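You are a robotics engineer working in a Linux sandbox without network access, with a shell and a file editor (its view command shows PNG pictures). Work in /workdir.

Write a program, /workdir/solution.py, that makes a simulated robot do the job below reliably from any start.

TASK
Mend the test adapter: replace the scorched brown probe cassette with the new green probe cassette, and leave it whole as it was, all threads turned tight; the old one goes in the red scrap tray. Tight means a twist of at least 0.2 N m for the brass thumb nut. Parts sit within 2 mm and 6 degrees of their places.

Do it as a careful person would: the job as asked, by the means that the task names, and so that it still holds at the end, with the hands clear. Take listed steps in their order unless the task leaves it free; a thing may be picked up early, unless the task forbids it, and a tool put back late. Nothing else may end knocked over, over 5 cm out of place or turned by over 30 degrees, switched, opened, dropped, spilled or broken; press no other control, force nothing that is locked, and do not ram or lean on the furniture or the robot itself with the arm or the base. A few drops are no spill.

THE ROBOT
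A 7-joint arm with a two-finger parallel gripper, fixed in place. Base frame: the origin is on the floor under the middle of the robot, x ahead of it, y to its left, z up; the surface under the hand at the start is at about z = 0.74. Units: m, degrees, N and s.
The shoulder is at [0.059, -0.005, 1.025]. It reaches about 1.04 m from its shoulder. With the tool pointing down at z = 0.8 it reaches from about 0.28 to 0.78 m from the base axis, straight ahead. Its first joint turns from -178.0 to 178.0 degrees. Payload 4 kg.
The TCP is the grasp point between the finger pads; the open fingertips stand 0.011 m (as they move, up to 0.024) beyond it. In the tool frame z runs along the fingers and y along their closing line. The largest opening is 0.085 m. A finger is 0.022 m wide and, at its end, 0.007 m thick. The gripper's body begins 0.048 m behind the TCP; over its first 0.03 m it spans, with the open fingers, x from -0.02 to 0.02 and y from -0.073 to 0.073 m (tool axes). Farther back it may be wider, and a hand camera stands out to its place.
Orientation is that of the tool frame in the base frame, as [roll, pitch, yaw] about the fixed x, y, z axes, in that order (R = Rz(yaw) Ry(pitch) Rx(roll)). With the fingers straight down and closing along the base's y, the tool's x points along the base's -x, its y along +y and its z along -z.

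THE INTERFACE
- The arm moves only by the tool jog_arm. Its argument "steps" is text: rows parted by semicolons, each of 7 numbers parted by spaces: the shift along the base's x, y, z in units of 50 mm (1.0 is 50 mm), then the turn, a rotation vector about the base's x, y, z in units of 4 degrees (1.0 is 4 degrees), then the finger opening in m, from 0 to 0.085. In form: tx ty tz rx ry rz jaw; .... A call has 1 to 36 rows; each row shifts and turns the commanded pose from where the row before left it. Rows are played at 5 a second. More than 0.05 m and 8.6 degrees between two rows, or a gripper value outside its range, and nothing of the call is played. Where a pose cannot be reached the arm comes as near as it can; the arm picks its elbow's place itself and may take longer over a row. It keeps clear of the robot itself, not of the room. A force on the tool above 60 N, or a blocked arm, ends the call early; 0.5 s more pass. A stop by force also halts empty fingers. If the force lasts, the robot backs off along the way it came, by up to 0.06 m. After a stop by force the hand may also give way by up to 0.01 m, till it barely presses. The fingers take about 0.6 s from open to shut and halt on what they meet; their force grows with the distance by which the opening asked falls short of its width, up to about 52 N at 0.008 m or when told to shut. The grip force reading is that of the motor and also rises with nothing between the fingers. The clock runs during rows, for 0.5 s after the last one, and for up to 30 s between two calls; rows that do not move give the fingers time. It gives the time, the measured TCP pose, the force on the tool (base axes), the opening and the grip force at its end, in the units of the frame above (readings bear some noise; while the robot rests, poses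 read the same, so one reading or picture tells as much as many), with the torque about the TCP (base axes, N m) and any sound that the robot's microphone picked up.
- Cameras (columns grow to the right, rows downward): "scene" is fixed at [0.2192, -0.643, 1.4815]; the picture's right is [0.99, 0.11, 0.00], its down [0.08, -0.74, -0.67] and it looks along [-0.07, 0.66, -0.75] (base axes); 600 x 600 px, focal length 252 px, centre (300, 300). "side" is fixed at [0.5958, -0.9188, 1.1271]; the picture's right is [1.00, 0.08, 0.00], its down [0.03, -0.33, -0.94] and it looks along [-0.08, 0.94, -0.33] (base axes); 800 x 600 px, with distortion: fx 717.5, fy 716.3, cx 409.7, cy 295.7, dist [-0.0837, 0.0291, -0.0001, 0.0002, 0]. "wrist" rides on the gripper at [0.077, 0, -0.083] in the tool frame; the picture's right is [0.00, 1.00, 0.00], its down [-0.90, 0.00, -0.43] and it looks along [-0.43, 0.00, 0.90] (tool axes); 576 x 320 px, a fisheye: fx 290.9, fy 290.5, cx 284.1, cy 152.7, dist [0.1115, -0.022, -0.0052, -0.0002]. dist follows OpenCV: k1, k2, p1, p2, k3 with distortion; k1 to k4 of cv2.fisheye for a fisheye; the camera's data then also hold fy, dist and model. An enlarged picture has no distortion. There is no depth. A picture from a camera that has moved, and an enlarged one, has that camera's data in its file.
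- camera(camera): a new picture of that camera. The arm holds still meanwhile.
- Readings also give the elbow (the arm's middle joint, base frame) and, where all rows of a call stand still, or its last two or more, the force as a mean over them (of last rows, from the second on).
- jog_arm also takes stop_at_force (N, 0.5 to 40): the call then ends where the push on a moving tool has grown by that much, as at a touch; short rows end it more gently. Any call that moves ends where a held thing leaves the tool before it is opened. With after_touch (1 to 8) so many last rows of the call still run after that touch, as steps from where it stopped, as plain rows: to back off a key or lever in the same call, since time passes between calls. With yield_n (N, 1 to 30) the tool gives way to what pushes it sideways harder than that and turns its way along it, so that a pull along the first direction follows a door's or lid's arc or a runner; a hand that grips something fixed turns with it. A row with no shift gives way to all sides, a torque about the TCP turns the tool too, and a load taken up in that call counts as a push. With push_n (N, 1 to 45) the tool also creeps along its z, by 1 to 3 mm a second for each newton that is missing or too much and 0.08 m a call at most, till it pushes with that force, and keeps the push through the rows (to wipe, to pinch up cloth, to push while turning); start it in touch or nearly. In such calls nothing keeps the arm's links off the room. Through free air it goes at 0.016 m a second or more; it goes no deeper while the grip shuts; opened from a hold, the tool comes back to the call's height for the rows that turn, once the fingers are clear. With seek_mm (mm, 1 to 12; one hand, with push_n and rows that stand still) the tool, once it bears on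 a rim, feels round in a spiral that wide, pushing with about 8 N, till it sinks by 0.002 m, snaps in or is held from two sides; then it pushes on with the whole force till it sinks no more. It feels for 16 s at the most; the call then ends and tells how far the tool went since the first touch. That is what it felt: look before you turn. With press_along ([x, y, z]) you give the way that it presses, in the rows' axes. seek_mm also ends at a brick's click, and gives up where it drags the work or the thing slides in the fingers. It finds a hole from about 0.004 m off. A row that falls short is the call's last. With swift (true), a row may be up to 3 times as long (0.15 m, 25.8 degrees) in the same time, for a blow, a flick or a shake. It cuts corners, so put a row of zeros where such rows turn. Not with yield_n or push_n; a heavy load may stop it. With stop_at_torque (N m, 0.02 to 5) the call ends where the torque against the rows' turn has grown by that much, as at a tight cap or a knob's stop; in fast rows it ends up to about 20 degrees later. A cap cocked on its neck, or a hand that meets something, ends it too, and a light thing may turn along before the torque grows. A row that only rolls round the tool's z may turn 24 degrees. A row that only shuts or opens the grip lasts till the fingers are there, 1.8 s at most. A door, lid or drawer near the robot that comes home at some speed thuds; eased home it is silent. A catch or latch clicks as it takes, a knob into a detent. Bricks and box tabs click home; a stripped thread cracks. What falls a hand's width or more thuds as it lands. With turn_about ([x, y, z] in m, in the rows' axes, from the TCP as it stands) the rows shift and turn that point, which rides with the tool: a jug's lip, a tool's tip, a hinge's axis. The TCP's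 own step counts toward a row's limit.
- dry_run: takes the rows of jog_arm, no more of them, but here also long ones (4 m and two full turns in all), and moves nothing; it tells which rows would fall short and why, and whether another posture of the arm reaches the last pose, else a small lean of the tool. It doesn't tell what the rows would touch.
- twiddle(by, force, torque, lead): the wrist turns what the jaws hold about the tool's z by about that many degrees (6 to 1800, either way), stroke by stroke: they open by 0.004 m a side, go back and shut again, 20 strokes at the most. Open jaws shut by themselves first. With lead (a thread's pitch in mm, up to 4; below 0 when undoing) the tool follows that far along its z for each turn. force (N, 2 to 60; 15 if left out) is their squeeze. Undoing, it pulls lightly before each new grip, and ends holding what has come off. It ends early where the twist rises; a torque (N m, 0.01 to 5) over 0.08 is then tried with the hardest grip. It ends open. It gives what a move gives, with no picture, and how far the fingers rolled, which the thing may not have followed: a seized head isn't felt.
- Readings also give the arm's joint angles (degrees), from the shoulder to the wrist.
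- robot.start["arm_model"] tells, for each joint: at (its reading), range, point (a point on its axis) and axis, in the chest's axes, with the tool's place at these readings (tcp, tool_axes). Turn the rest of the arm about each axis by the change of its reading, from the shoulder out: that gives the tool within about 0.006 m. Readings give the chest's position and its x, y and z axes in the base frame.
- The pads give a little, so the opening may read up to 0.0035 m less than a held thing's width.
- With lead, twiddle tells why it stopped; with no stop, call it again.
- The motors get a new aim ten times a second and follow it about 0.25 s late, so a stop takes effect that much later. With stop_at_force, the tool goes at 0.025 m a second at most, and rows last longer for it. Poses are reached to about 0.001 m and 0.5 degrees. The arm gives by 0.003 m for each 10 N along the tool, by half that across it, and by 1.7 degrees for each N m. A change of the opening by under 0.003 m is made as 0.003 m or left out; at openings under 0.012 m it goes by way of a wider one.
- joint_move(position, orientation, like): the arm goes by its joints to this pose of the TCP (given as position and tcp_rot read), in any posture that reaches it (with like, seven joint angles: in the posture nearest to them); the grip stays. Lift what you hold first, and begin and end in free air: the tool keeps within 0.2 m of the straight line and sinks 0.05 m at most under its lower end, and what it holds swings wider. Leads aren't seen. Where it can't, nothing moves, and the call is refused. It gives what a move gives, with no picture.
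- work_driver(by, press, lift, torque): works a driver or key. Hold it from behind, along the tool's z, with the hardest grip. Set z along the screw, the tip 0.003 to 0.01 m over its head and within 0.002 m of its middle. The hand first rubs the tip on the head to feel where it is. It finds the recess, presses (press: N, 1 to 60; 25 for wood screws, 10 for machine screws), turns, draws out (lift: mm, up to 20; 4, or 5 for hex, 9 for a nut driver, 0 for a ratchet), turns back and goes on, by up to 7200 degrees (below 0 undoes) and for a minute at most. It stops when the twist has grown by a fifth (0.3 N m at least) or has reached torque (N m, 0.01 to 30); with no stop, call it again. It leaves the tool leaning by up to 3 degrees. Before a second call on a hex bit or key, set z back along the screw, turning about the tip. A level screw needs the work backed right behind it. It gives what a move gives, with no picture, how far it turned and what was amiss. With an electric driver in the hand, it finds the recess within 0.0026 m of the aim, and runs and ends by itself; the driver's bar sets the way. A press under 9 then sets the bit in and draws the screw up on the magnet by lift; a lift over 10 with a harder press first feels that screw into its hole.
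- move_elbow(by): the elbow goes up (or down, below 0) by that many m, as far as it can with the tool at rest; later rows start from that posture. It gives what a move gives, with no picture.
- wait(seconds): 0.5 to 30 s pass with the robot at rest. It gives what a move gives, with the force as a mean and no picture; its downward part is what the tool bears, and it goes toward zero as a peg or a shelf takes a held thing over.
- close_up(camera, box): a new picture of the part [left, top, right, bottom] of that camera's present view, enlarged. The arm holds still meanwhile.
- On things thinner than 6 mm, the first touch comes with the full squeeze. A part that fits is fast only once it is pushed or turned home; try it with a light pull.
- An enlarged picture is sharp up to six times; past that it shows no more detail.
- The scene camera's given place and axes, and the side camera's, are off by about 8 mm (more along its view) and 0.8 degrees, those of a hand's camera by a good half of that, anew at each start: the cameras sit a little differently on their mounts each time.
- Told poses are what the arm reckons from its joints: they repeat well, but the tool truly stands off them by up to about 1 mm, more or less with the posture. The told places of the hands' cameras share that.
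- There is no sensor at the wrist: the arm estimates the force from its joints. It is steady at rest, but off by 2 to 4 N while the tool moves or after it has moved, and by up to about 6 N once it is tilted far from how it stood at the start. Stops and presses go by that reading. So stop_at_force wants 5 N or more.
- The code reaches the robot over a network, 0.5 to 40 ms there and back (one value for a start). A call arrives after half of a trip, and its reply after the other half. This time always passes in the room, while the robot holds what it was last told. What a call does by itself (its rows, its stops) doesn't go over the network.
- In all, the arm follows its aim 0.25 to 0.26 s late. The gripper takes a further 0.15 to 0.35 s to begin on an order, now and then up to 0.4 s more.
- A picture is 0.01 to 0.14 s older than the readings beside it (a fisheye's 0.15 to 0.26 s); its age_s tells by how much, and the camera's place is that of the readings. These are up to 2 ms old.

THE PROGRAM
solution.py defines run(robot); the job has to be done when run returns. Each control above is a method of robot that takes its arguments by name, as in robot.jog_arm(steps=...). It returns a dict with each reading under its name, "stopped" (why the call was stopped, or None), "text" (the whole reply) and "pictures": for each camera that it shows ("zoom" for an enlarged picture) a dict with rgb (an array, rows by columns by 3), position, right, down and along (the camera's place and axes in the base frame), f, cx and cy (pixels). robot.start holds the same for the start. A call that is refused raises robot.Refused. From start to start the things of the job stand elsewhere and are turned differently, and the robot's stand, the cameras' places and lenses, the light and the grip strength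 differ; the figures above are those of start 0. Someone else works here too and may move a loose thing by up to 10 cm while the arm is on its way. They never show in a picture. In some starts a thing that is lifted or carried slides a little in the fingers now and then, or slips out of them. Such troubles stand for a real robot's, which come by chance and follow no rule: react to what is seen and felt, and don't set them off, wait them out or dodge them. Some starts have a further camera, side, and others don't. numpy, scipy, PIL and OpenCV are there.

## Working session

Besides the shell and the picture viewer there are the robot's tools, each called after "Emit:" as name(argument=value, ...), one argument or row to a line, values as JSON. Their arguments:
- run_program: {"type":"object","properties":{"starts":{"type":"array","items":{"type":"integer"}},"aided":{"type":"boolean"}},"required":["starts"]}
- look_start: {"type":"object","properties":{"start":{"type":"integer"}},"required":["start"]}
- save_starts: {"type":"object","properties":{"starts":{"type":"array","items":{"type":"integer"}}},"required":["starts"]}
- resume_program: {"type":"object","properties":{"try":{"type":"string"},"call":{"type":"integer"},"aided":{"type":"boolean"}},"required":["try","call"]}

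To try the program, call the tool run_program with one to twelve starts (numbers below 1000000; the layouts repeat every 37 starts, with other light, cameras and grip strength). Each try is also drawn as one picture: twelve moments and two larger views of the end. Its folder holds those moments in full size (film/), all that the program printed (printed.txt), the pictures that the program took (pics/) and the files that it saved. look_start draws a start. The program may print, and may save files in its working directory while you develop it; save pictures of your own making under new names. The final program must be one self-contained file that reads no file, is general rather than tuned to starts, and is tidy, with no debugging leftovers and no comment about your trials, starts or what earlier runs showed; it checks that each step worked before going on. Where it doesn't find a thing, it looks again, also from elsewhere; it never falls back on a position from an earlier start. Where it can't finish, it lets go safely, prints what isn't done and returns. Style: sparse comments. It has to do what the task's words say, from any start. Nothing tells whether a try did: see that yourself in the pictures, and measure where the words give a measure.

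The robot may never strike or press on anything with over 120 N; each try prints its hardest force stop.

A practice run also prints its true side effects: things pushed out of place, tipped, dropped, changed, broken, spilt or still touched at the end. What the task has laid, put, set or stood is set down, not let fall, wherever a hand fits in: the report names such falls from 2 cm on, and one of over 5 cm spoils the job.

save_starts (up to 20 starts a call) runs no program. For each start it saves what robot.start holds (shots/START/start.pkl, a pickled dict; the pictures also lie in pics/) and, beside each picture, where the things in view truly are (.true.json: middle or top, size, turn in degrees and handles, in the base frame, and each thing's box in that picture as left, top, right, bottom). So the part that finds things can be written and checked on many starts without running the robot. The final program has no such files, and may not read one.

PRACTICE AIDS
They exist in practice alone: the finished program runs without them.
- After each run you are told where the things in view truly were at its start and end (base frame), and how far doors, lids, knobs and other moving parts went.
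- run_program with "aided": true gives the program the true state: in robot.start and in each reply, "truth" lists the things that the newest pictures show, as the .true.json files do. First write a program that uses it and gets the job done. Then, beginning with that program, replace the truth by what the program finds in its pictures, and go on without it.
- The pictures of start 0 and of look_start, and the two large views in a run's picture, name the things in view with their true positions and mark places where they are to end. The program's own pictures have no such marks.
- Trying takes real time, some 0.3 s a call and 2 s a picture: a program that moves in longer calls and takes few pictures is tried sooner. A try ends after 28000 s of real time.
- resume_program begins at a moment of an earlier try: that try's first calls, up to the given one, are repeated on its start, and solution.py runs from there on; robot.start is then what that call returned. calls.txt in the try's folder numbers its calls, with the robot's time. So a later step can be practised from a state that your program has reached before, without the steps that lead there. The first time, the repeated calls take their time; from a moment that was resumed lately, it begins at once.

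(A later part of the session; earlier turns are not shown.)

```bash
cd /workdir && cat src/4_arm.py src/5_bench.py
```

```text
# ---------------------------------------------------------------- the arm

OPEN, CLEAR, WRIST_EYE = 0.085, TABLE + 0.095, (0.077, 0, -0.083)
MAST = 95  # Past this azimuth the arm comes near the robot's own mast.
RESOLUTION = np.array([0.0007] * 3 + [0.35] * 3)


class Arm:
    """The tool's measured pose T and commanded pose aim.

    It moves in polar terms round the first joint: radius, azimuth, height, roll, and leans about two axes.
    """

    def __init__(self, robot):
        model = robot.start['arm_model']
        base, shoulder, _, elbow, _, wrist, _ = np.array(model['point'])
        links = [elbow - shoulder, wrist - elbow, model['tcp'] - wrist]
        self.robot, self.jaw, self.load, self.cramped = robot, OPEN, np.zeros((0, 3)), False
        self.shoulder = at(base, shoulder[2]) + robot.start['chest position']
        self.upper, self.fore, self.hand = np.linalg.norm(links, axis=1)
        self.read(robot.start)
        self.aim, self.fence, self.ahead = self.T, np.zeros((2, 0)), 0.0

    def read(self, reply):
        """Takes the readings; tells why the call ended early, if it did."""
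        self.T = pose(reply['position'], Rotation.from_euler('xyz', reply['tcp_rot'], degrees=True).as_matrix())
        self.opening, self.joints = reply['gripper_width'], reply['joint angles']
        short = any(key.startswith('out of reach') for key in reply)
        self.cramped |= short
        return reply['stopped'] or 'the arm falls short' * short

    def bearing(self, p):
        """The radius and azimuth of a point, or of an array of them."""
        x, y = p[..., 0] - self.shoulder[0], p[..., 1] - self.shoulder[1]
        return np.hypot(x, y), np.degrees(np.arctan2(y, x))

    def polar(self, T):
        radius, azimuth = self.bearing(T[:3, 3])
        R = turn(-azimuth * Z) @ T[:3, :3]
        lean = unit(np.cross(-Z, R[:, 2])) * between(-Z, R[:, 2])
        return np.array([radius, azimuth, T[2, 3], yaw_of(turn(-lean) @ R), lean[0], lean[1]])

    def posed(self, radius, azimuth, z, roll=0, sideways=0, inward=0):
        R = turn(azimuth * Z) @ turn((sideways, inward, 0)) @ turn(roll * Z) @ turn(180 * X)
        return pose(at(self.shoulder, z) + radius * heading(azimuth), R)

    def reaches(self, T):
        to_wrist = apply(T, -self.hand * Z) - self.shoulder
        d, radius = np.linalg.norm(to_wrist), self.bearing(T[:3, 3])[0]
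        if not 0.28 < d < self.upper + self.fore - 0.006 or np.hypot(*to_wrist[:2]) < 0.2 or radius < 0.29:
            return False
        bend = np.degrees(np.arccos((d * d + self.fore ** 2 - self.upper ** 2) / (2 * d * self.fore)))
        return between(turn(bend * unit(np.cross(Z, to_wrist))) @ unit(to_wrist), T[:3, 2]) < 108

    def headroom(self, T):
        """How far the hand and its load are over everything on the table."""
        return apply(T, np.r_[HAND_HULL, self.load])[:, 2].min() - CLEAR

    def aloft(self, T):
        """The pose raised clear of the things, and moved in or out as far as the reach needs."""
        T = shifted(T, max(0, -self.headroom(T)) * Z)
        outward = 0.003 * heading(self.bearing(T[:3, 3])[1])
        return next(filter(self.reaches, (shifted(T, k * outward) for k in sorted(range(-20, 60), key=abs))), T)

    def play(self, steps, force=None):
        """Plays the steps and comes to rest. Tells whether they ran without a touch."""
        guard = {'stop_at_force': force} if force else {}
        rows = [' '.join('%.5f' % v for v in (*row[:3] / 0.05, *row[3:] / 4, self.jaw))
                for row in (*steps, np.zeros(6), np.zeros(6))]
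        for i in range(0, len(rows), 36):
            stopped = self.read(self.robot.jog_arm(steps='; '.join(rows[i:i + 36]), **guard))
            if force and 'as much as was asked' in stopped:
                return False
            if stopped:
                self.aim = self.T
                raise Trouble(stopped)
        return True

    def steps_to(self, T, pace, high):
        a, b = self.polar(self.aim), self.polar(T)
        a[3] = self.joints[6] + wrap(a[3] - self.joints[6])
        if abs(wrap(b[3] - a[3])) < 5:
            b[3] = a[3] + wrap(b[3] - a[3])
        count = 1 + int(abs(b[3] - a[3]) / 20)
        while True:
            way = [self.posed(*c) for c in np.linspace(a, b, count + 1)[1:-1]]
            way = [self.aim, *(map(self.aloft, way) if high else way), T]
            steps = [step(A, B) for A, B in zip(way, way[1:])]
            excess = (np.linalg.norm(np.reshape(steps, (-1, 2, 3)), axis=2) / (pace, 8)).max()
            if excess <= 1 or count > 150:
                return steps
            count = int(np.ceil(count * excess))

    def go(self, T, pace=0.03, force=None, high=False):
        arrived = self.play(self.steps_to(T, pace, high), force)
        way = step(self.aim, T)
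        if not arrived:
            way *= step(self.aim, self.T)[:3] @ way[:3] / max(way[:3] @ way[:3], 1e-6)
        self.aim = pose(self.aim[:3, 3] + way[:3], turn(way[3:]) @ self.aim[:3, :3])
        return arrived

    def settle(self):
        """Corrects what the tool is off its aim by, as far as the arm's resolution allows."""
        corrections = np.zeros(6)
        for _ in range(3):
            error = step(self.T, self.aim)
            error[np.abs(error) < RESOLUTION] = 0
            if not error.any() or np.abs(error / RESOLUTION).max() > 15:
                break
            self.play([error])
            corrections += error
        if np.abs(step(self.T, self.aim) / RESOLUTION).max() > 4:
            self.play([-corrections / 4] * 4)
            self.aim, self.cramped = self.T, True
            raise Trouble('the arm does not get there')

    def creep(self, T, pace=0.004, force=8):
        """Goes toward T till something is in the way, which a second push must confirm. Tells whether it arrived."""
        for k in range(8):
            before = self.T
            if self.go(T, pace, force):
                return True
            if k and apart(before, self.T) < 0.0008:
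                break
        return False

    def over(self, T):
        """Where the last stretch to T begins: straight above it with a load, else back along the fingers."""
        return shifted(T, 0.025 * Z) if len(self.load) else backed(T)

    def rise(self):
        for way_up in (self.over, self.aloft):
            T = way_up(self.aim)
            if self.headroom(self.aim) < -0.002 and self.reaches(T) and not self.creep(T, 0.005, 12):
                raise Trouble('the hand is caught')

    def descend(self, T):
        """Comes down on T from aloft; tells whether it arrived."""
        self.go(self.aloft(self.over(T)))
        self.settle()
        return all(self.creep(P, 0.005) for P in (self.over(T), T) if P[2, 3] < self.aim[2, 3])

    def travel(self, T, jaw=None):
        """Goes up, and round on the near side of the fence to the pose aloft over T."""
        self.rise()
        if jaw is not None and not len(self.load):
            self.jaw = jaw
        if self.cramped or abs(wrap(self.joints[6] - self.polar(self.aim)[3])) > 30 and not len(self.load):
            self.home()
        a, b = self.polar(self.aim), self.polar(self.aloft(T))
        radii, azimuths = self.fence
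        safe = max(0.42, radii[np.abs(2 * azimuths - a[1] - b[1]) < abs(a[1] - b[1]) + 2].min(initial=1))
        for end in (a, b) if abs(a[1] - b[1]) > 6 or abs(a[3] - b[3]) > 20 else ():
            if end[0] > safe + 0.005:
                self.go(self.aloft(self.posed(safe, *end[1:])), high=True)
        self.go(self.aloft(T), high=True)
        self.settle()

    def grip(self, jaw):
        self.jaw = jaw
        self.play([np.zeros(6)])

    def home(self):
        """Takes up a plain posture, high over the near side of the table."""
        radius, azimuth, z, *turns = self.polar(self.aim)
        with suppress(Trouble):
            self.go(self.aloft(self.posed(min(radius, 0.45), azimuth, max(z, TABLE + 0.31), *turns)))
        p = self.posed(0.42, self.ahead, TABLE + 0.31)[:3, 3]
        self.cramped = False
        stopped = self.read(self.robot.joint_move(position=p.tolist(), orientation=[180, 0, self.ahead],
                                                  like=[self.ahead, 15, 0, 90, 0, 75, 0]))
        self.aim = self.T
        if stopped:
            raise Trouble(stopped)

    def twiddle(self, by, torque):
        stopped = self.read(self.robot.twiddle(by=float(np.clip(by, -1800, 1800)), force=15, torque=torque,
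                                               lead=float(np.sign(by) * PITCH * 1000)))
        self.aim, self.jaw = self.T, 0 if 'still held' in stopped else min(OPEN, self.opening)
        return stopped


# ---------------------------------------------------------------- the bench

LEVELS, TALL = TABLE + np.arange(0, 0.08, 0.01), TABLE + 0.29

# The ways in which a thing may slide between the pads: a turn about the closing line, and shifts along x and z.
SLIPS = list(product((0, 7, -7, 15, -15, 25, -25), (0, 0.004, -0.004), (0, 0.004, -0.004, 0.008, 0.012)))


class Bench:
    """What is known of the things, and the looking that tells it.

    Each thing's place is kept relative to what bears it: the table, the adapter, the tray or the hand.
    """

    def __init__(self, arm):
        self.arm, self.mount, self.lost = arm, np.zeros(6), set()
        self.places = {name: ('adapter', SEATS[name]) for name in ('old', 'frame', *NUTS)}
        cells = grid(arm.shoulder, 1.1, 0.01, TABLE)
        self.cells, self.radii = cells, arm.bearing(cells)[0]
        self.bare, self.low, self.top, self.open = np.zeros((4, *self.radii.shape), bool)
        self.depth = np.zeros(self.radii.shape)
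        self.chosen, self.shunned, self.surveyed = [], np.zeros((0, 4, 4)), False

    def where(self, name):
        if name in ('table', 'hand'):
            return self.arm.T if name == 'hand' else np.eye(4)
        bearer, T = self.places[name]
        return self.where(bearer) @ T

    def put(self, name, T, bearer='table'):
        self.places[name] = (bearer, inv(self.where(bearer)) @ T)
        self.lost.discard(name)
        self.arm.load = apply(self.places[name][1], SHAPES[name].hull) if bearer == 'hand' else self.arm.load
        if not self.on('hand'):
            self.arm.load = np.zeros((0, 3))

    def lose(self, name):
        self.put(name, self.where(name) if name in self.places else self.arm.T)
        self.lost.add(name)

    def on(self, bearer):
        return [name for name, place in self.places.items() if place[0] == bearer]

    def known(self):
        placed = {'table', 'hand', *self.places} - self.lost
        return [name for name, (bearer, _) in self.places.items() if name in placed and bearer in placed]

    def others(self, *names):
        return [(SHAPES[name], self.where(name)) for name in self.known() if name not in names]

    def rise_of(self, name):
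        """How far a part on the adapter stands over its seat."""
        return self.places[name][1][2, 3] - SEATS[name][2, 3]

    # The map of the table

    def cell(self, points):
        index = np.round((points[..., :2] - self.cells[0, 0, :2]) / 0.01).astype(int)
        return tuple(np.clip(index, 0, len(self.cells) - 1).T)

    def footprints(self, margin):
        points, near = self.cells.reshape(-1, 3), np.zeros(self.bare.size, bool)
        for shape, T in self.others(*self.on('hand')):
            near |= shape.distance(flat(at(T[:3, 3], TABLE), yaw_of(T)), points) < margin
        return near.reshape(self.bare.shape)

    def chart(self, *views):
        """Notes where the table is bare. Its open part takes in the things, but not the leaflet nor what is unseen."""
        distance = ndimage.distance_transform_edt
        for view in views:
            seen = view.sees(self.cells.reshape(-1, 3), self.others()).reshape(self.bare.shape)
            seen = ndimage.binary_erosion(seen, np.ones((3, 3)))
            self.bare[seen] = view.shows('table', self.cells[seen])
            self.low |= ndimage.binary_opening(self.bare)
        self.low |= self.footprints(0.02)
        labels = ndimage.label(self.low)[0]
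        off = distance(~self.low | (np.bincount(labels.ravel())[labels] < 200))
        self.top, self.open = (distance(off <= gap) > gap for gap in (10, 3 if self.surveyed else 10))
        free = self.open | (self.radii < 0.45)
        self.depth = 0.01 * distance(~free)
        self.arm.fence = self.arm.bearing(self.cells[distance(free) < 11])

    def trespass(self, T):
        """How deep the hand gets into what is not open, at T or on its way out to there."""
        hull = apply(T, np.r_[HAND_HULL, self.arm.load])
        way = np.outer(np.arange(0, 0.25, 0.05), heading(self.arm.bearing(T[:3, 3])[1]))
        return self.depth[self.cell(hull[hull[:, 2] < TALL, None] - way)].max(initial=0)

    # Choosing a pose for the hand

    def choose(self, options, allowed=lambda T, *rest: True):
        """The best of the options (cost, tool pose, ...) that is within reach and allowed, less its cost."""
        arm, ranked = self.arm, []
        for cost, T, *rest in options:
            _, azimuth, _, roll, *lean = arm.polar(T)
            if abs(roll) > 150 or not (arm.reaches(T) and arm.reaches(shifted(arm.over(T), 0.01 * Z))):
                continue
            depth = self.trespass(T)
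            cost += (roll / 120) ** 2 + np.hypot(*lean) / 10 + max(0, azimuth - MAST) / 2 + 80 * depth
            cost += 2 * np.exp(-(((self.shunned - T) * (3, 3, 3, 40)) ** 2).sum((1, 2))).sum()
            if depth < 0.075:
                ranked.append((cost, len(ranked), T, *rest))
        for _, _, *option in sorted(ranked):
            if allowed(*option):
                self.chosen.append(option[0])
                return option
        raise NoWay('no way to reach it')

    def shun(self):
        """Makes the poses that led to a trouble less likely to be chosen again."""
        self.shunned, self.chosen = np.array([*self.shunned, *self.chosen[-4:]]).reshape(-1, 4, 4), []

    # Pictures

    def look(self, wide=False):
        robot, arm = self.arm.robot, self.arm
        if wide:
            picture = robot.camera(camera='wrist')['pictures']['wrist']
        else:
            picture = robot.close_up(camera='wrist', box=[124, 0, 444, 320])['pictures']['zoom']
        view = View(picture, self.mount, (hand_shape(arm.opening, 0.0015, False), arm.T))
        self.widen_brass(view)
        if wide:
            self.chart(view)
        return view

    def widen_brass(self, view):
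        """In the tray, brass mirrors the red and looks brown."""
        if {'tray', 'old'} <= set(self.known()):
            tray, old = (view.region(SHAPES[name], self.where(name)) for name in ('tray', 'old'))
            view.mask('brass')[tray & ~old & view.mask('brown')] = True

    def view_of(self, p, rolls, distance, wide=False):
        """A picture with the fingers aimed at a point, at the first of the rolls that has a clear sight of it."""
        radius, azimuth = self.arm.bearing(p)
        around, others = p + 0.01 * np.r_[np.eye(3), -np.eye(3)[:2]], self.others()

        def options():
            for (i, roll), lean in product(enumerate(rolls), range(0, 50, 5)):
                T = backed(self.arm.posed(radius, azimuth, p[2], roll, 0, -lean), distance)
                T = backed(T, min(0, self.arm.headroom(T)) / T[2, 2])
                hidden = sum(shape.hides(P, apply(T, WRIST_EYE), around).mean() for shape, P in others)
                yield 0.7 * i + 5 * hidden * bool(self.lost), T

        self.arm.travel(self.choose(options())[0], OPEN)
        return self.look(wide)

    def overview(self, azimuths, lean=35):
        arm, views = self.arm, []
        for azimuth in azimuths:
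            T = arm.posed(0.45, min(arm.ahead + azimuth, MAST), TABLE + 0.33, 0, 0, -lean)
            arm.travel(swung(T, max(0, arm.ahead + azimuth - MAST) / 2 * Z, T[:3, 3]), OPEN)
            views.append(self.look(wide=True))
        return views

    # Measuring things near where they should be

    def track(self, name, view, least=0.55):
        """Measures a thing anew; tells whether the view shows it about where it was."""
        if name == 'adapter':
            parts = [part for part in self.on('adapter') if part not in NUTS]
            shape, others = assembly_shape(parts), self.others(name, *parts)
        else:
            shape, others = SHAPES[name], self.others(name)
        T, bearer = self.where(name), self.places[name][0]
        if bearer == 'adapter':
            seat = self.where('adapter') @ SEATS[name]
            guesses = [shifted(seat, k * 0.002 * Z) for k in range(5) if name in NUTS]
            score, T = best_fit([view], shape, [T, *guesses], others, AXIAL, enough=0.75)
        else:
            guesses = [T, *(slide(view, shape, T, others, reach) for reach in (0.002, 0.005, 0.012, 0.025))]
            slack, judge = LEVEL if abs(T[2, 2]) > 0.999 else STILL, likeness if name in NUTS else agreement
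            score, T = best_fit([view], shape, guesses, others, slack, judge=judge)
        if score >= least:
            self.put(name, T, bearer)
        return score >= least

    def confirm(self, name, view, least=0.5):
        """Measures a thing and what bears it; one that does not show counts as lost."""
        for thing in (self.places[name][0], name):
            if thing in SHAPES and not self.track(thing, view, least):
                self.lose(thing)
                raise Trouble(f'the {LABELS[thing]} is not where it should be')

    def feel(self, view):
        """Measures how the held thing sits between the pads; tells by how much it has shifted there."""
        name, = self.on('hand')
        T, tool = self.where(name), self.arm.T[:3, :3]
        pads, y = apply(self.arm.T, (fingertip(self.arm.opening) - 0.006) * Z), tool[:, 1]
        closing = np.round(y @ T[:3, :3])
        skew = unit(np.cross(T[:3, :3] @ closing, y)) * between(unit(T[:3, :3] @ closing), y)
        shares = np.linspace(1, 0, 1 + int(np.linalg.norm(skew) / 2))
        guesses = [shifted(swung(swung(T, share * skew, pads), angle * y, pads), tool @ (x, 0, z))
                   for angle, x, z in SLIPS for share in shares]
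        slack = np.r_[np.where(closing, 0.0005, 0.0025), np.where(closing, 0.5 if name in NUTS else 4, 0.3)]
        score, held = best_fit([view], SHAPES[name], guesses, self.others(name), slack, enough=0.88)
        if score < 0.4:
            raise Trouble(f'the {LABELS[name]} does not show in the fingers')
        self.put(name, held, 'hand')
        return apart(held, T)

    def locate(self, name):
        if name in self.lost or not self.track(name, self.view_of(self.where(name)[:3, 3], (0, -40, 40), 0.12)):
            self.search(name)

    # Searching

    def twins(self, name):
        return [self.where(other) for other in self.known() if {name, other} == set(NUTS)]

    def sightings(self, name, views, middle, extent, levels=LEVELS):
        """Rough poses on the open table at which the views may show the thing."""
        for view, twin in product(views, self.twins(name)):
            view.mask('brass')[view.region(SHAPES[name], twin)] = False
        if name == 'adapter' and 'frame' in self.on('adapter'):
            found = [at_height(T, TABLE) for T in patches(views, SHAPES['frame'], middle, extent, [TABLE + FRAME_SEAT])]
        else:
            found = patches(views, SHAPES[name], middle, extent, [TABLE] if name in ('adapter', 'tray') else levels)
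        ground = (self.top if name in ('adapter', 'new', 'tray') else self.open) & (self.radii < 0.95)
        return [T for T in found if ground[self.cell(T[:3, 3])]]

    def search(self, name):
        """Looks for a thing round its last place, then all over the table."""
        self.lose(name)
        last = at(self.where(name)[:3, 3], TABLE + 0.02)
        middle = self.arm.posed(0.55, self.arm.ahead, TABLE)[:3, 3]
        for scan, about, extent in (
                (lambda: [self.view_of(last, (roll, 0), 0.2, True) for roll in (-50, 50)], last, 0.25),
                (lambda: self.overview((-30, 0, 30)), middle, 0.5),
                (lambda: self.overview((60, 20, -20, -60), 25), middle, 0.7)):
            if any(self.recognise(name, T) for T in self.sightings(name, scan(), about, extent)[:3]):
                return
        raise Trouble(f'the {LABELS[name]} is not to be seen')

    def recognise(self, name, rough):
        """Looks at a sighting from two sides, and works out how the thing lies there."""
        shape = assembly_shape(self.on(name)) if name == 'adapter' else SHAPES[name]
        middle, distance = apply(rough, shape.middle), 0.06 + 0.5 * shape.size[0]
        try:
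            views = [self.view_of(middle, (-55, -95, -15), distance)]
            views.append(self.view_of(middle, self.arm.polar(self.arm.T)[3] + (110, 75, 150), distance))
        except NoWay:
            return False
        if 'tray' in self.known() and aside(rough, self.where('tray')) < 0.1:
            any(self.track('tray', view) for view in views)
        score, others = 0, self.others(name)
        for T in self.sightings(name, views, middle, distance)[:1]:
            if name in SEATS:
                score, T = find_pose(views, name, T, others)
            else:
                score, T = best_fit(views, shape, [T], others, FREE, 0.012)
        if score < 0.55 or any(apart(T, twin) < 0.012 for twin in self.twins(name)):
            return False
        if between(T[:3, 2] * np.sign(T[2, 2]), Z) < (8 if name in NUTS else 2):
            R = axes(unit(at(T[:3, 1], 0)), np.sign(T[2, 2]) * Z)
            on_table = abs(shape.lowest(T) - TABLE) < 0.004 and self.bearer_of(name, T) == 'table'
            T = shape.resting(R, apply(T, shape.middle), TABLE) if on_table else pose(T[:3, 3], R)
            T = fit(views[-1], shape, T, others, LEVEL)
        elif name in NUTS:
            T = pose(T[:3, 3], axes(unit(np.cross(Z, T[:3, 2])), T[:3, 2]))
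        if T[:3, 0] @ self.where(name)[:3, 0] < 0:
            T = T @ flat((0, 0, 0), 180)
        self.put(name, T, self.bearer_of(name, T))
        return True

    def bearer_of(self, name, T):
        if name in SEATS and 'adapter' in self.known():
            seat = self.where('adapter') @ SEATS[name]
            square = name in NUTS or abs(wrap(yaw_of(T) - yaw_of(seat), 180)) < 3
            down = T[2, 3] - seat[2, 3] < 0.002 + THREAD * (name in NUTS)
            if aside(T, seat) < 0.002 and tilt_of(T) < (8 if name in NUTS else 3) and square and down:
                return 'adapter'
        if name in SEATS and 'tray' in self.known():
            points = SHAPES[name].middle if name in NUTS else SHAPES[name].hull
            if (np.abs(apply(inv(self.where('tray')) @ T, points)) < (0.075, 0.055, 0.045)).all():
                return 'tray'
        return 'table'

    def survey(self):
        """Finds the table and the things on it, and measures the wrist camera's mount on the adapter."""
        arm = self.arm
        for name in ('adapter', 'new', 'tray'):
            self.lose(name)
        self.chart(*map(View, arm.robot.start['pictures'].values()))
        near = self.cells[self.low & (self.radii < 0.7)]
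        arm.ahead = float(min(np.median(arm.bearing(near if len(near) else arm.T[:3, 3])[1]), MAST - 15))
        arm.rise()
        arm.home()
        middle = arm.posed(0.55, arm.ahead, TABLE)[:3, 3]
        for azimuths, lean in (((0, -30, 30), 35), ((60, 20, -20, -60), 25)):
            views = self.overview(azimuths, lean)
            if any(self.calibrate(T) for T in self.sightings('adapter', views, middle, 0.6)[:2]):
                break
        else:
            raise Trouble('the test adapter is not to be seen')
        for view in views:
            view.mount = self.mount
        for name in ('new', 'tray'):
            for T in self.sightings(name, views, middle, 0.6, [TABLE])[:1]:
                self.put(name, T)
        self.surveyed = True
        self.chart()

    def calibrate(self, rough):
        parts = self.on('adapter')
        shape = assembly_shape(parts)
        top = apply(rough, NUT_SEAT * Z)
        along = 0.06 * rough[:3, 0]
        views, seeming, self.mount = [], [], np.zeros(6)
        for offset, rolls, distance in ((0, (0,), 0.13), (along, (-70, -100), 0.09), (-along, (70, 100), 0.09),
                                        (0, (40,), 0.2)):
            view = self.view_of(top + offset, rolls, distance)
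            guesses = [at_height(T, TABLE + dz) for dz in (0, 0.006, -0.006, 0.012, -0.012)
                       for T in patches([view], SHAPES['frame'], top, 0.1, [TABLE + FRAME_SEAT + dz])[:1]]
            score, T = best_fit([view], shape, seeming[:1] + guesses, [], FREE, 0.015, 0.75)
            if score > 0.5:
                views.append(view)
                seeming.append(T if T[:3, 0] @ rough[:3, 0] > 0 else T @ flat((0, 0, 0), 180))
        if len(views) < 3:
            return False
        mount, T = find_mount(views, shape, seeming, flat(at(seeming[0][:3, 3], TABLE), yaw_of(seeming[0])))
        if min(agreement(view, shape, T, []) for view in views) < 0.6:
            return False
        self.mount = mount
        self.put('adapter', T)
        return True
```

```bash
cd /workdir && cat src/6_job.py
```

```text
# ---------------------------------------------------------------- the job

TRIES = 15


class Job:
    def __init__(self, robot):
        self.arm = Arm(robot)
        self.bench = Bench(self.arm)
        self.grip, self.tight, self.dragged, self.checked = None, set(), np.zeros(3), False

    # Picking up

    def has_room(self, T, opening, *but):
        """Whether the hand is clear at T, and on its way down to it."""
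        hand = hand_shape(opening)
        near = [(shape, P) for shape, P in self.bench.others(*but) if aside(T, P) < 0.35]
        return hand.lowest(T) > TABLE + 0.0015 and all(
            hand.gap(P, *thing) > 0.0008 for P in (T, backed(T, 0.012), backed(T), shifted(backed(T), 0.025 * Z))
            for thing in near)

    def grasps(self, name, grips):
        P, on_stud = self.bench.where(name), name in NUTS and self.seated(name)
        for grip in grips:
            site, width = P @ grip.site, grip.width
            tips = list(product((-0.011, 0.011), (-width / 2 - 0.007, width / 2 + 0.007), (fingertip(width),)))
            rolls = [roll for roll in (0, 5, -5, 9, -9, 13, -13)
                     if abs(np.radians(roll)) * width <= 0.55 * SHAPES[name].size[2] * (name not in NUTS)]
            pitches = (0,) if on_stud else range(-50, 51, 5) if abs(site[2, 1]) < 0.85 else ()
            for k, pitch, roll in product((-1, 1), pitches, rolls):
                R = axes(k * site[:3, 1], -Z) @ turn(pitch * Y) @ turn(roll * X)
                T = backed(pose(site[:3, 3], R), fingertip(width) - grip.bite)
                askew = between(R[:, 2], site[:3, 2])
                if askew < 60:
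                    T = shifted(T, site[:3, 2] * min(0, grip.limit - apply(inv(site) @ T, tips)[:, 2].max()))
                T = shifted(T, Z * max(0, TABLE + 0.002 - apply(T, tips)[:, 2].min()))
                cost = askew / 5 + abs(roll) / 3 + 30 * np.linalg.norm(grip.site[:3, 3]) + 3 * abs(grip.site[2, 1])
                for higher, spare in product((0, 0.003), (0.022, 0.010)) if R[2, 2] < -0.55 else ():
                    yield cost + 700 * higher - 100 * spare, shifted(T, higher * Z), width + spare, grip

    def approach(self, name):
        """Brings the open fingers round a thing."""
        arm, bench, shape = self.arm, self.bench, SHAPES[name]

        def allowed(T, opening, grip):
            return self.has_room(T, opening) and self.has_room(T, grip.width, name)

        try:
            T, opening, self.grip = bench.choose(self.grasps(name, shape.grips), allowed)
        except NoWay:
            T, opening, self.grip = bench.choose(self.grasps(name, shape.spare_grips), allowed)
        relative = inv(bench.where(name)) @ T
        arm.travel(backed(T), opening)
        bench.confirm(name, bench.look())
        if not arm.descend(bench.where(name) @ relative):
            bench.lose(name)
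            raise Trouble(f'the fingers do not get round the {LABELS[name]}')
        arm.settle()

    def shut_on(self, name):
        arm, bench = self.arm, self.bench
        before = bench.where(name)
        if not bench.track(name, bench.look(), 0.3) or aside(before, bench.where(name)) > 0.003:
            bench.lose(name)
            raise Trouble(f'the {LABELS[name]} is not between the fingers')
        arm.grip(0)
        if abs(arm.opening - self.grip.width) > 0.004:
            bench.lose(name)
            raise Trouble(f'the fingers missed the {LABELS[name]}')

    def unhook(self, P):
        """Levels the gripped frame if it hangs askew on a stud, by raising its low end."""
        arm, normal = self.arm, P[:3, 2] * np.sign(P[2, 2])
        holes, studs = apply(P, STUDS), apply(self.bench.where('adapter'), STUDS)
        hooked = np.linalg.norm((holes[:, None] - studs)[..., :2], axis=2).min() < 0.005
        T = swung(arm.aim, unit(np.cross(normal, Z)) * between(normal, Z), holes[holes[:, 2].argmax()])
        if hooked and 2 < between(normal, Z) < 30 and arm.reaches(T):
            arm.creep(T, 0.002)

    def lift(self, name, P):
        """Lifts the gripped thing from P, gently. If it does not come, lets go of it and tells so."""
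        arm, bench = self.arm, self.bench
        aim, y, place = arm.aim, arm.T[:3, 1], bench.places[name]
        P = shifted(P, y * (y @ (arm.T - P @ self.grip.site)[:3, 3]))
        if name in NUTS and abs(y @ P[:3, 2]) < 0.7:
            P = pose(P[:3, 3], axes(y, P[:3, 2]))
        bench.put(name, P, 'hand')
        if name == 'frame':
            self.unhook(P)
        if arm.creep(shifted(arm.aim, 0.028 * Z), 0.003):
            arm.rise()
            bench.feel(bench.look())
            return True
        arm.creep(aim)
        arm.grip(self.grip.width + 0.02)
        bench.put(name, bench.where(place[0]) @ place[1], place[0])
        return False

    def take(self, name):
        if name in NUTS and self.seated(name):
            return self.unscrew(name)
        try:
            self.approach(name)
        except NoWay:
            if not self.seated(name):
                self.dislodge(name)
            raise
        self.shut_on(name)
        if not self.lift(name, self.bench.where(name)):
            self.bench.lose(name)
            raise Trouble(f'the {LABELS[name]} is stuck')

    def pushes(self, name, length):
        """Poses of the shut fingers behind a thing, each with a way along which it would come to lie better."""
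        arm, bench, shape = self.arm, self.bench, SHAPES[name]
        P, backs = bench.where(name), np.arange(0, 0.12, 0.002)
        middle, hull = apply(P, shape.middle), apply(P, shape.hull)
        top = hull[:, 2].max()

        def gap(shift, *but):
            return min(shape.gap(shifted(P, shift), *other) for other in bench.others(name, *but))

        for way in map(heading, range(0, 360, 15)):
            gaps = [gap(k * length * way, *NUTS) for k in (0, 0.3, 0.6, 1)]
            if min(gaps[1:]) < min(gaps[0] - 0.002, 0.003) or not bench.open[bench.cell(middle + 0.13 * way)]:
                continue
            cost = 20 * max(0, arm.bearing(middle + length * way)[0] - 0.65) - 100 * min(gap(length * way), 0.03)
            cost += 10 * (way @ P[:3, 2]) * (name in ('old', 'new'))
            for z in top - np.array([0.007, 0.005, 0.011, 0.016]):
                line = at(hull[hull[:, 2] > z].mean(0), z) - np.outer(backs, way)
                off = np.min([shape.distance(P, line + up * Z) for up in (0, top - z)], axis=0)
                start, touch = (np.flatnonzero(off < d).max(initial=0) + 1 for d in (0.015, 0.005))
                for roll, lean in product(range(-90, 91, 30), range(0, 46, 15)) if start - touch < 8 else ():
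                    T = backed(arm.posed(*arm.bearing(line[start]), z, roll, 0, -lean), fingertip(0))
                    yield cost + 100 * abs(top - z - 0.007) + 30 * backs[start], T, way

    def dislodge(self, name):
        """Pushes a thing that cannot be gripped as it lies off what it leans on, or over onto its foot."""
        arm, bench, length = self.arm, self.bench, 0.055

        def allowed(T, way):
            sweep = [shifted(T, k * length * way) for k in (0.3, 0.6, 1)]
            return self.has_room(T, 0) and all(arm.reaches(P) and self.has_room(P, 0, name) for P in sweep)

        T, way = bench.choose(self.pushes(name, length), allowed)
        arm.travel(backed(T), 0)
        bench.lose(name)
        if arm.descend(T):
            arm.creep(shifted(T, length * way), 0.003)
            arm.creep(shifted(arm.aim, -0.005 * way))
        arm.rise()

    # Setting down

    def tool_for(self, name, P):
        return P @ inv(self.bench.places[name][1])

    def can_let_go(self, T, *_):
        return self.has_room(T, self.grip.width + 0.012, *self.bench.on('hand'))

    def sight(self, goal, wide=False):
        """Measures the held thing and its goal in one picture."""
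        view = self.bench.look(wide)
        self.bench.feel(view)
        self.bench.confirm(goal, view)

    def lower(self, T):
        """Lowers the held thing till it bears; tells how far over T that was."""
        return np.inf if self.arm.creep(shifted(T, -0.009 * Z), 0.002, 7) else self.arm.T[2, 3] - T[2, 3]

    def release(self, name, P, bearer):
        """Lets go of a thing that is to lie at P, backs off, and sees that it does."""
        arm, bench = self.arm, self.bench
        arm.grip(self.grip.width + 0.012)
        bench.put(name, P, bearer)
        arm.rise()
        arm.grip(OPEN)
        bench.confirm(name, bench.look())

    def free_spots(self, name):
        """Bare places on the table with room round them for a thing, the best first, with their costs."""
        bench, cells = self.bench, self.bench.cells.reshape(-1, 3)
        bare = bench.bare & bench.open & ~bench.footprints(0.008)
        room = 0.01 * ndimage.distance_transform_edt(bare).ravel() - SHAPES[name].size[0] / 2
        cost = (np.linalg.norm(cells - at(self.arm.T[:3, 3], TABLE), axis=1) + 5 * np.maximum(0, 0.075 - room)
                + 3 * np.maximum(0, np.abs(bench.radii.ravel() - 0.52) - 0.08) + 10 * (room < 0.025))
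        for _ in range(25):
            i = cost.argmin()
            if cost[i] < 10:
                yield 10 * cost[i], cells[i]
                cost[np.linalg.norm(cells - cells[i], axis=1) < 0.04] = 10

    def park(self, name):
        """Sets the held thing on a free place of the table, as near upright as the grip allows."""
        arm, bench, shape = self.arm, self.bench, SHAPES[name]
        hand = hand_shape(self.grip.width + 0.012)
        tilts = [0 * X, 180 * X, 90 * Y, -90 * Y] + [k * X for k in (30, -30, 45, -45, 58, -58) if name not in NUTS]

        def options():
            for (cost, spot), tilt in product(self.free_spots(name), tilts):
                for yaw in (90, -90) if tilt[1] else range(0, 360, 15):
                    R = turn((arm.bearing(spot)[1] + yaw) * Z) @ turn(tilt)
                    if self.tool_for(name, pose(R=R))[2, 2] > -0.5:
                        break
                    P = shape.resting(R, spot, TABLE)
                    lack = max(0, TABLE + 0.002 - hand.lowest(self.tool_for(name, P)))
                    if lack < 0.01:
                        T = self.tool_for(name, shifted(P, lack * Z))
                        yield cost + np.linalg.norm(tilt) / 5 + 500 * lack, T, P

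        for _ in range(6):
            T, P = bench.choose(options(), self.can_let_go)
            arm.travel(T)
            slid = bench.feel(bench.look(wide=True)) > 0.003
            around = np.linalg.norm(bench.cells - at(P[:3, 3], TABLE), axis=2) < shape.size[0] / 2 + 0.025
            if not slid and bench.bare[around].all():
                if arm.descend(shifted(T, 0.012 * Z)) and self.lower(T) < 0.008:
                    return self.release(name, P, 'table')
                bench.bare[around] = False
        raise Trouble('there is no free place on the table')

    def seat(self, name):
        arm, bench = self.arm, self.bench
        seat = shifted(SEATS[name], THREAD * Z * (name in NUTS))
        entry = (DECK + 0.008 if name == 'new' else STUD_TIP) + 0.004 - seat[2, 3]
        turns = [(0, a) for a in range(0, 360, 15)] if name in NUTS else [(0, 0), (8 * (name == 'frame'), 180)]

        def tool(seat):
            return self.tool_for(name, bench.where('adapter') @ seat)

        seats = [(cost, seat @ flat((0, 0, 0), angle)) for cost, angle in turns]
        _, seat = bench.choose([(cost, tool(seat), seat) for cost, seat in seats],
                               lambda T, _: T[2, 2] < -0.97 and self.can_let_go(T))
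        arm.travel(tool(seat))
        self.sight('adapter')
        for offset in (0, 0, 0.001, -0.001):
            arm.creep(shifted(tool(seat), entry * Z))
            self.sight('adapter')
            T = tool(seat) @ pose(offset * X)
            arm.creep(shifted(T, entry * Z))
            arm.settle()
            if self.lower(T) < 0.002:
                return self.release(name, bench.where('adapter') @ seat @ inv(pose(R=seat[:3, :3])), 'adapter')
        raise Trouble(f'the {LABELS[name]} does not go into its seat')

    def scrap(self):
        arm, bench, shape = self.arm, self.bench, SHAPES['old']

        def options():
            tray = bench.where('tray')
            tangent = heading(arm.bearing(tray[:3, 3])[1] + 90)
            for along, yaw, lean in product((0, 0.015, -0.015), (0, 180), range(0, 21, 2)):
                R = turn(yaw_of(tray) * Z + yaw * Z)
                P = shape.resting(turn(-lean * tangent) @ R, apply(tray, along * X), TABLE + 0.004)
                yield 20 * abs(along) + lean / 5, self.tool_for('old', P), pose(at(P[:3, 3], TABLE + 0.004), R)

        def plan():
            return bench.choose(options(), self.can_let_go)

        bench.locate('tray')
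        self.take('old')
        arm.travel(plan()[0])
        self.sight('tray', wide=True)
        T, P = plan()
        if not arm.descend(shifted(T, 0.012 * Z)) or self.lower(T) > 0.006:
            bench.lose('tray')
            raise Trouble('the brown cassette does not go into the tray')
        self.release('old', P, 'tray')

    # The nuts

    def unscrew(self, name):
        arm, bench = self.arm, self.bench
        self.tight.discard(name)
        for rounds in range(8):
            self.approach(name)
            left = THREAD - bench.rise_of(name)
            if left < 0.0005 + 0.0004 * max(0, rounds - 2):
                self.shut_on(name)
                if self.lift(name, bench.where(name)):
                    return
            grip = inv(arm.T) @ bench.where(name)
            if 'still held' in arm.twiddle(-360 * (max(left, 0) / PITCH + 0.75), 1.0):
                arm.grip(0)
                if self.lift(name, arm.T @ grip):
                    return
            self.leave(name)
        raise Trouble('the thumb nut does not come off')

    def leave(self, name):
        """Backs off a nut that has been turned, taking its new height from the hand's."""
        arm, bench = self.arm, self.bench
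        site, width, bite, _ = self.grip
        height = arm.T[2, 3] - (site[2, 3] - bite + fingertip(width)) - TABLE - NUT_SEAT
        bench.put(name, bench.where('adapter') @ shifted(SEATS[name], np.clip(height, 0, THREAD) * Z), 'adapter')
        arm.grip(width + 0.022)
        arm.rise()

    def tighten(self, name):
        """Turns the nut till it has taken the torque twice running and is seen to be down on the frame."""
        firm = 0
        for _ in range(8):
            self.approach(name)
            if firm and self.bench.rise_of(name) > 0.002:
                break
            firm = firm + 1 if 'rose to the torque' in self.arm.twiddle(1800, TIGHT) else 0
            self.leave(name)
            if firm == 2:
                return self.tight.add(name)
        self.unscrew(name)
        raise Trouble('the thumb nut does not run down')

    # Sliding the adapter, where a nut stands too far out for the hand to be upright over it

    def within_reach(self, adapter):
        arm = self.arm
        studs = map(arm.bearing, apply(adapter, STUDS))
        return all(arm.reaches(arm.posed(radius + 0.012, azimuth, CLEAR + 0.025)) for radius, azimuth in studs)

    def way_is_free(self, way):
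        bench = self.bench
        others = bench.others('adapter', *bench.on('adapter'))
        return all(SHAPES['adapter'].gap(shifted(bench.where('adapter'), k * way), shape, P) > 0.008
                   for k in (0.5, 1) for shape, P in others)

    def drag(self, way):
        arm, bench = self.arm, self.bench
        self.approach('frame')
        self.shut_on('frame')
        adapter, start = bench.where('adapter'), arm.T
        try:
            arm.go(shifted(arm.aim, way + 0.005 * unit(way)), 0.003)
            arm.go(arm.T, 0.003)
        finally:
            moved = at(arm.T[:3, 3] - start[:3, 3], 0)
            bench.put('adapter', shifted(adapter, moved))
            self.dragged += moved
        arm.grip(OPEN)
        bench.locate('adapter')

    def draw_near(self):
        adapter = self.bench.where('adapter')
        azimuth = self.arm.bearing(adapter[:3, 3])[1]
        for length, angle in product(np.arange(0.015, 0.16, 0.005), (0, 20, -20, 40, -40, 60, -60)):
            way = -length * heading(azimuth + angle)
            if self.within_reach(shifted(adapter, way - 0.005 * unit(way))) and self.way_is_free(way):
                return self.drag(way)
        raise Trouble('the test adapter cannot be brought within reach')

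    def push_back(self):
        if not self.way_is_free(-self.dragged):
            raise Trouble('something stands where the test adapter stood')
        self.drag(-self.dragged)

    # The order of the work

    def seated(self, name):
        return name in self.bench.on('adapter')

    def laid_aside(self, name):
        P = self.bench.where(name)
        return name in self.bench.on('table') and P[2, 3] < TABLE + (0.02 if name in NUTS else 0.003)

    def take_off(self, name):
        self.take(name)
        self.park(name)

    def put_on(self, name):
        """Seats a part; one that came into the hand askew is set down straighter, to be taken anew."""
        self.take(name)
        try:
            self.seat(name)
        except NoWay:
            self.park(name)

    def check(self):
        bench = self.bench
        for name in ('old', *NUTS):
            bench.confirm(name, bench.view_of(bench.where(name)[:3, 3], (0, -40, 40), 0.07))
        self.tight = {name for name in self.tight if bench.rise_of(name) < 0.002}
        self.checked = len(self.tight) == 2

    def to_do(self):
        """The steps that are still open, in their order."""
        bench = self.bench
        if not bench.surveyed:
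            yield 'find the things and mend the adapter', bench.survey
            return
        for name in sorted(bench.lost):
            yield f'find the {LABELS[name]}', partial(bench.search, name)
        if self.seated('frame') and len(self.tight) < 2 and not self.within_reach(bench.where('adapter')):
            yield 'bring the adapter within reach', self.draw_near
        for which, name in zip(('first', 'second'), NUTS):
            if not (self.seated('new') and self.seated('frame') or self.laid_aside(name)):
                yield f'take off the {which} nut', partial(self.take_off, name)
        if not (self.seated('new') or self.laid_aside('frame')):
            yield 'take off the frame', partial(self.take_off, 'frame')
        if 'old' not in bench.on('tray'):
            yield 'put the brown cassette in the tray', self.scrap
        for name in ('new', 'frame'):
            if not self.seated(name):
                yield f'put the {LABELS[name]} in place', partial(self.put_on, name)
        for which, name in zip(('first', 'second'), NUTS):
            if not self.seated(name):
                yield f'put on the {which} nut', partial(self.put_on, name)
            if name not in self.tight:
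                yield f'tighten the {which} nut', partial(self.tighten, name)
        if np.linalg.norm(self.dragged) > 0.015:
            yield 'slide the adapter back', self.push_back
        if not self.checked:
            yield 'check the work', self.check

    def free_hand(self):
        """Sets down whatever is still held, and lifts the hand clear."""
        arm, bench = self.arm, self.bench
        arm.read(arm.robot.wait(seconds=0.5))
        for name in bench.on('hand'):
            if arm.opening > 0.005 and not arm.jaw:
                return self.park(name)
            bench.lose(name)
        arm.grip(min(OPEN, arm.opening + 0.012))
        arm.rise()

    def let_go(self):
        """The last resort: lowers what is held onto whatever lies beneath."""
        arm = self.arm
        for name in self.bench.on('hand'):
            arm.creep(at_height(arm.aim, TABLE), 0.003)
            arm.grip(min(OPEN, arm.opening + 0.012))
            self.bench.lose(name)
        arm.rise()

    def attempt(self, action):
        try:
            action()
            return True
        except (Trouble, self.arm.robot.Refused) as trouble:
            print(f'Trouble: {trouble}.')
            self.bench.shun()
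            return False

    def work(self):
        tries = Counter()
        for text, action in iter(lambda: next(self.to_do(), None), None):
            tries[text] += 1
            if tries[text] > TRIES:
                break
            if not self.attempt(action):
                any(self.attempt(way_out) for way_out in (self.free_hand, self.free_hand, self.let_go))
        self.attempt(partial(self.arm.travel, self.arm.posed(0.42, self.arm.ahead, TABLE + 0.28), OPEN))
        left = [text for text, _ in self.to_do()]
        print('Not done: ' + '; '.join(left) + '.' if left else 'Done.')


def run(robot):
    Job(robot).work()
```

```bash
cd /workdir && cat tail.py t_mask.py t_surv.py t_cast.py ed.py; ls; ls shots | wc -l
```

```text
# ======== development logging ========
import time as _time, pickle as _pickle, traceback as _tb
_LOG = open('log.txt', 'w')
_depth = [0]
_TRUTH = {}
_SHOTS = []
_NAMES = {'grey test adapter': 'adapter', 'green probe cassette': 'new', 'blue clamping frame': 'frame',
          'scorched brown probe cassette': 'old', 'red scrap tray': 'tray', 'brass thumb nut': 'nut'}
def _log(*a): print('  ' * _depth[0] + ' '.join(str(x) for x in a), file=_LOG, flush=True)
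def _f(x):
    if isinstance(x, np.ndarray) and x.shape == (4, 4):
        return '<%.4f %.4f %.4f y%.1f t%.1f>' % (*x[:3, 3], yaw_of(x), tilt_of(x) if x[2, 2] > 0 else tilt_of(x) - 180 - 0 * 1)
    if isinstance(x, np.ndarray): return str(np.round(x, 4).tolist()) if x.size < 8 else 'arr'
    if isinstance(x, (list, tuple)): return '[' + ' '.join(_f(y) for y in x[:6]) + ']'
    if isinstance(x, float): return '%.4g' % x
    if isinstance(x, View): return 'v%s' % getattr(x, 'n', '')
    if isinstance(x, (str, int, bool, type(None), np.bool_)): return str(x)
    return '.'
def _wrap(cls, name, enter=True):
    f = getattr(cls, name)
    def g(self, *a, **k):
        t = _time.time()
        if enter: _log('>', name, *map(_f, a))
        _depth[0] += 1
        try:
            r = f(self, *a, **k)
        except Exception as e:
            _depth[0] -= 1; _log('!', name, repr(e)); raise
        _depth[0] -= 1
        if r is not None or not enter: _log('<', name, *(() if enter else map(_f, a)), '=', _f(r), '(%.1fs)' % (_time.time() - t))
        return r
    setattr(cls, name, g)
for _n in 'dislodge approach shut_on lift take lower release park seat scrap unscrew tighten drag take_off put_on check free_hand let_go'.split(): _wrap(Job, _n)
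for _n in 'search recognise survey calibrate'.split(): _wrap(Bench, _n)
for _n in 'choose sightings feel'.split(): _wrap(Bench, _n, False)

_bf = best_fit
def best_fit(views, shape, guesses, others, slack, *a, **k):
    t = _time.time(); r = _bf(views, shape, guesses, others, slack, *a, **k)
    d = '' if r[1] is None else np.round((r[1][:3, 3] - guesses[0][:3, 3]) * 1e3, 1).tolist()
    _log('fit', _f(views), shape.colour, 'n', len(guesses), 'score %.2f' % r[0], _f(r[1]), 'd', d, '(%.1fs)' % (_time.time() - t))
    _SHOTS.append(('fit', [v.n for v in views], shape, guesses, others, slack, tuple(x for x in a if not callable(x)), {q: v for q, v in k.items() if not callable(v)}, r))
    return r
_fm = find_mount
def find_mount(views, shape, *a):
    r = _fm(views, shape, *a); _log('mount', _f(r), [round(agreement(v, shape, r[1], []), 2) for v in views]); return r
_look = Bench.look
_VIEWS = []
def _look2(self, wide=False):
    v = _look(self, wide); v.n = len(_VIEWS)
    _VIEWS.append(dict(pic={**v.picture, 'rgb': cv2.imencode('.png', v.picture['rgb'])[1]}, mount=self.mount, w=self.arm.opening, T=self.arm.T, things={n: self.where(n) for n in self.known()}, truth=dict(_TRUTH)))
    return v
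Bench.look = _look2
class _Proxy:
    def __init__(s, robot): s.r = robot; s.start = robot.start; s.Refused = robot.Refused
    def __getattr__(s, name):
        def call(**k):
            r = getattr(s.r, name)(**k)
            known = {'stopped', 'text', 'time', 'position', 'tcp_rot', 'force', 'torque', 'gripper_width', 'finger_force', 'joint angles', 'elbow', 'chest position', 'chest axes', 'truth', 'pictures', "joints allow a turn about the tool's z of", 'mean force'}
            extra = {q: v for q, v in r.items() if q not in known and not q.startswith('stopped in')}
            kk = {q: (v.count(';') + 1 if q == 'steps' else v) for q, v in k.items() if q not in ('camera', 'box')}
            if 'position' in r: _log('.', name, *[_f(v) for v in kk.values()], 't', r['time'], r['position'], r['tcp_rot'], 'F', r['force'], 'w', r['gripper_width'], 'J3', r['joint angles'][2], 'J7', r['joint angles'][6], (r['stopped'] or '').replace('the force on the tool changed by as much as was asked', 'TOUCH').split('; the commanded')[0], extra or '')
            else: _log('.', name, 'v%d' % len(_VIEWS))
            T = {}
            for t in r.get('truth', []):
                if t['name'] in _NAMES and 'centre' in t: T.setdefault(_NAMES[t['name']], []).append((t['centre'], t['yaw'], t.get('tilt')))
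            for n, v in T.items():
                if _TRUTH.get(n) != v: _log('    TRUTH', n, v)
            _TRUTH.update(T)
            return r
        return call
def _plain(s): return {k: v for k, v in s.__dict__.items() if 'grips' not in k}
_run = run
def run(robot):
    t = _time.time()
    try: _run(_Proxy(robot))
    except Exception:
        _log(_tb.format_exc()); print(_tb.format_exc()[-700:])
    print('real %.0f s, %d views' % (_time.time() - t, len(_VIEWS)))
    try:
        _pickle.dump((_VIEWS, [(s[0], s[1], _plain(s[2]), s[3], [(_plain(o), P) for o, P in s[4]], *s[5:]) for s in _SHOTS]), open('shots.pkl', 'wb'))
    except Exception as e: print('no dump', repr(e)[:80])
from dev import *
import json,sys
def load(f):
    d=json.load(open(f[:-4]+'.json')); d['rgb']=cv2.imread(f)[:,:,::-1].copy(); return d
if __name__=='__main__':
    ims=[]
    for f in sys.argv[1:]:
        v=View(load(f)); m=np.zeros((*v.size[::-1],3),np.uint8)
        for c,col in (('grey',(110,110,110)),('table',(160,160,0)),('blue',(255,0,0)),('green',(0,255,0)),('red',(0,0,255)),('brown',(0,70,140)),('brass',(0,255,255))): m[v.mask(c)]=col
        ims.append(np.vstack([cv2.resize(v.picture['rgb'][:,:,::-1],(480,270)),cv2.resize(m,(480,270))]))
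        t=(v.hsv[...,0]>150)&(v.hsv[...,0]<215)&(v.hsv[...,1]>0.25); print(f,np.percentile(v.hsv[t][:,0],[5,50,95]),np.percentile(v.hsv[t][:,1],[5,50,95]))
    cv2.imwrite('tmp/a.png',np.hstack(ims))
from t_mask import *
class Rb: start=pickle.load(open('shots/3517/start.pkl','rb'))
j=Job(Rb); b=j.bench; arm=j.arm
for n in ('adapter','new','tray'): b.lose(n)
b.chart(*map(View,Rb.start['pictures'].values()))
near=b.cells[b.low&(b.radii<0.7)]; arm.ahead=float(np.median(arm.bearing(near)[1])); print(arm.ahead)
vs=[View(load(f'runs/025_start3517/pics/0{k}_wrist.png')) for k in ('05','10','15')]
b.chart(*vs)
mid=arm.posed(0.55,arm.ahead,TABLE)[:3,3]
for T in b.sightings('adapter',vs,mid,0.6): print(T[:3,3],arm.bearing(T[:3,3]),b.trespass(arm.posed(*arm.bearing(T[:3,3]),0.9)))
from t_mask import *
import os
rows={}
for d in sorted(glob.glob('runs/*_start*')):
    st=d.split('start')[1]
    fs=sorted(glob.glob(d+'/pics/*_wrist.png'))
    if len(fs)<2 or st in rows or int(d[5:8])<14: continue
    out=[]
    for f in (fs[1],d+'/pics/000_scene.png'):
        rgb=cv2.GaussianBlur(cv2.imread(f)[:,:,::-1].astype(np.float32),(0,0),1); hsv=cv2.cvtColor(rgb/255,cv2.COLOR_RGB2HSV)
        t=(hsv[...,0]>155)&(hsv[...,0]<208)&(hsv[...,1]>0.2)&(hsv[...,2]>0.25)
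        m=np.median(rgb[t]/rgb[t][:,1:2],0); out+=[m[0],m[2],np.median(hsv[t][:,0]),np.median(hsv[t][:,1]),np.median(hsv[t][:,2]),t.mean()]
    rows[st]=out
A=np.array(list(rows.values())); print(len(A))
for p in (0,5,25,50,75,95,100): print(p,np.percentile(A,p,axis=0).round(2))
print(np.corrcoef(A[:,0],A[:,1])[0,1],np.corrcoef(A[:,2],A[:,8])[0,1])
for st,r in sorted(rows.items(),key=lambda x:x[1][2])[:3]+sorted(rows.items(),key=lambda x:x[1][2])[-4:]: print(st,np.round(r,2))
def sub(f,a,b):
    f='/workdir/src/'+[n for n in __import__('os').listdir('/workdir/src') if n.startswith(str(f))][0]
    s=open(f).read(); assert s.count(a)==1,(f,a,s.count(a)); open(f,'w').write(s.replace(a,b))
def span(f,a,z,b):
    """replace from the start of a up to (not including) z"""
    f='/workdir/src/'+[n for n in __import__('os').listdir('/workdir/src') if n.startswith(str(f))][0]
    s=open(f).read(); assert s.count(a)==1,(f,a,s.count(a)); i=s.index(a); j=s.index(z,i) if z else len(s); open(f,'w').write(s[:i]+b+s[j:])
ba.py
build.sh
colstat.py
crop.py
dev.py
ed.py
ev.py
ld.py
lg.sh
mont.py
pics
reg.py
runs
shots
showshots.py
solution.py
src
start0
stress.py
stress2.py
stress3.py
summ.py
t1.py
t2.py
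t3.py
t4.py
t5.py
t_ax.py
t_cast.py
t_grasp.py
t_map.py
t_mask.py
t_nut.py
t_nut2.py
t_nut3.py
t_rec.py
t_surv.py
tail.py
tmp
38
```

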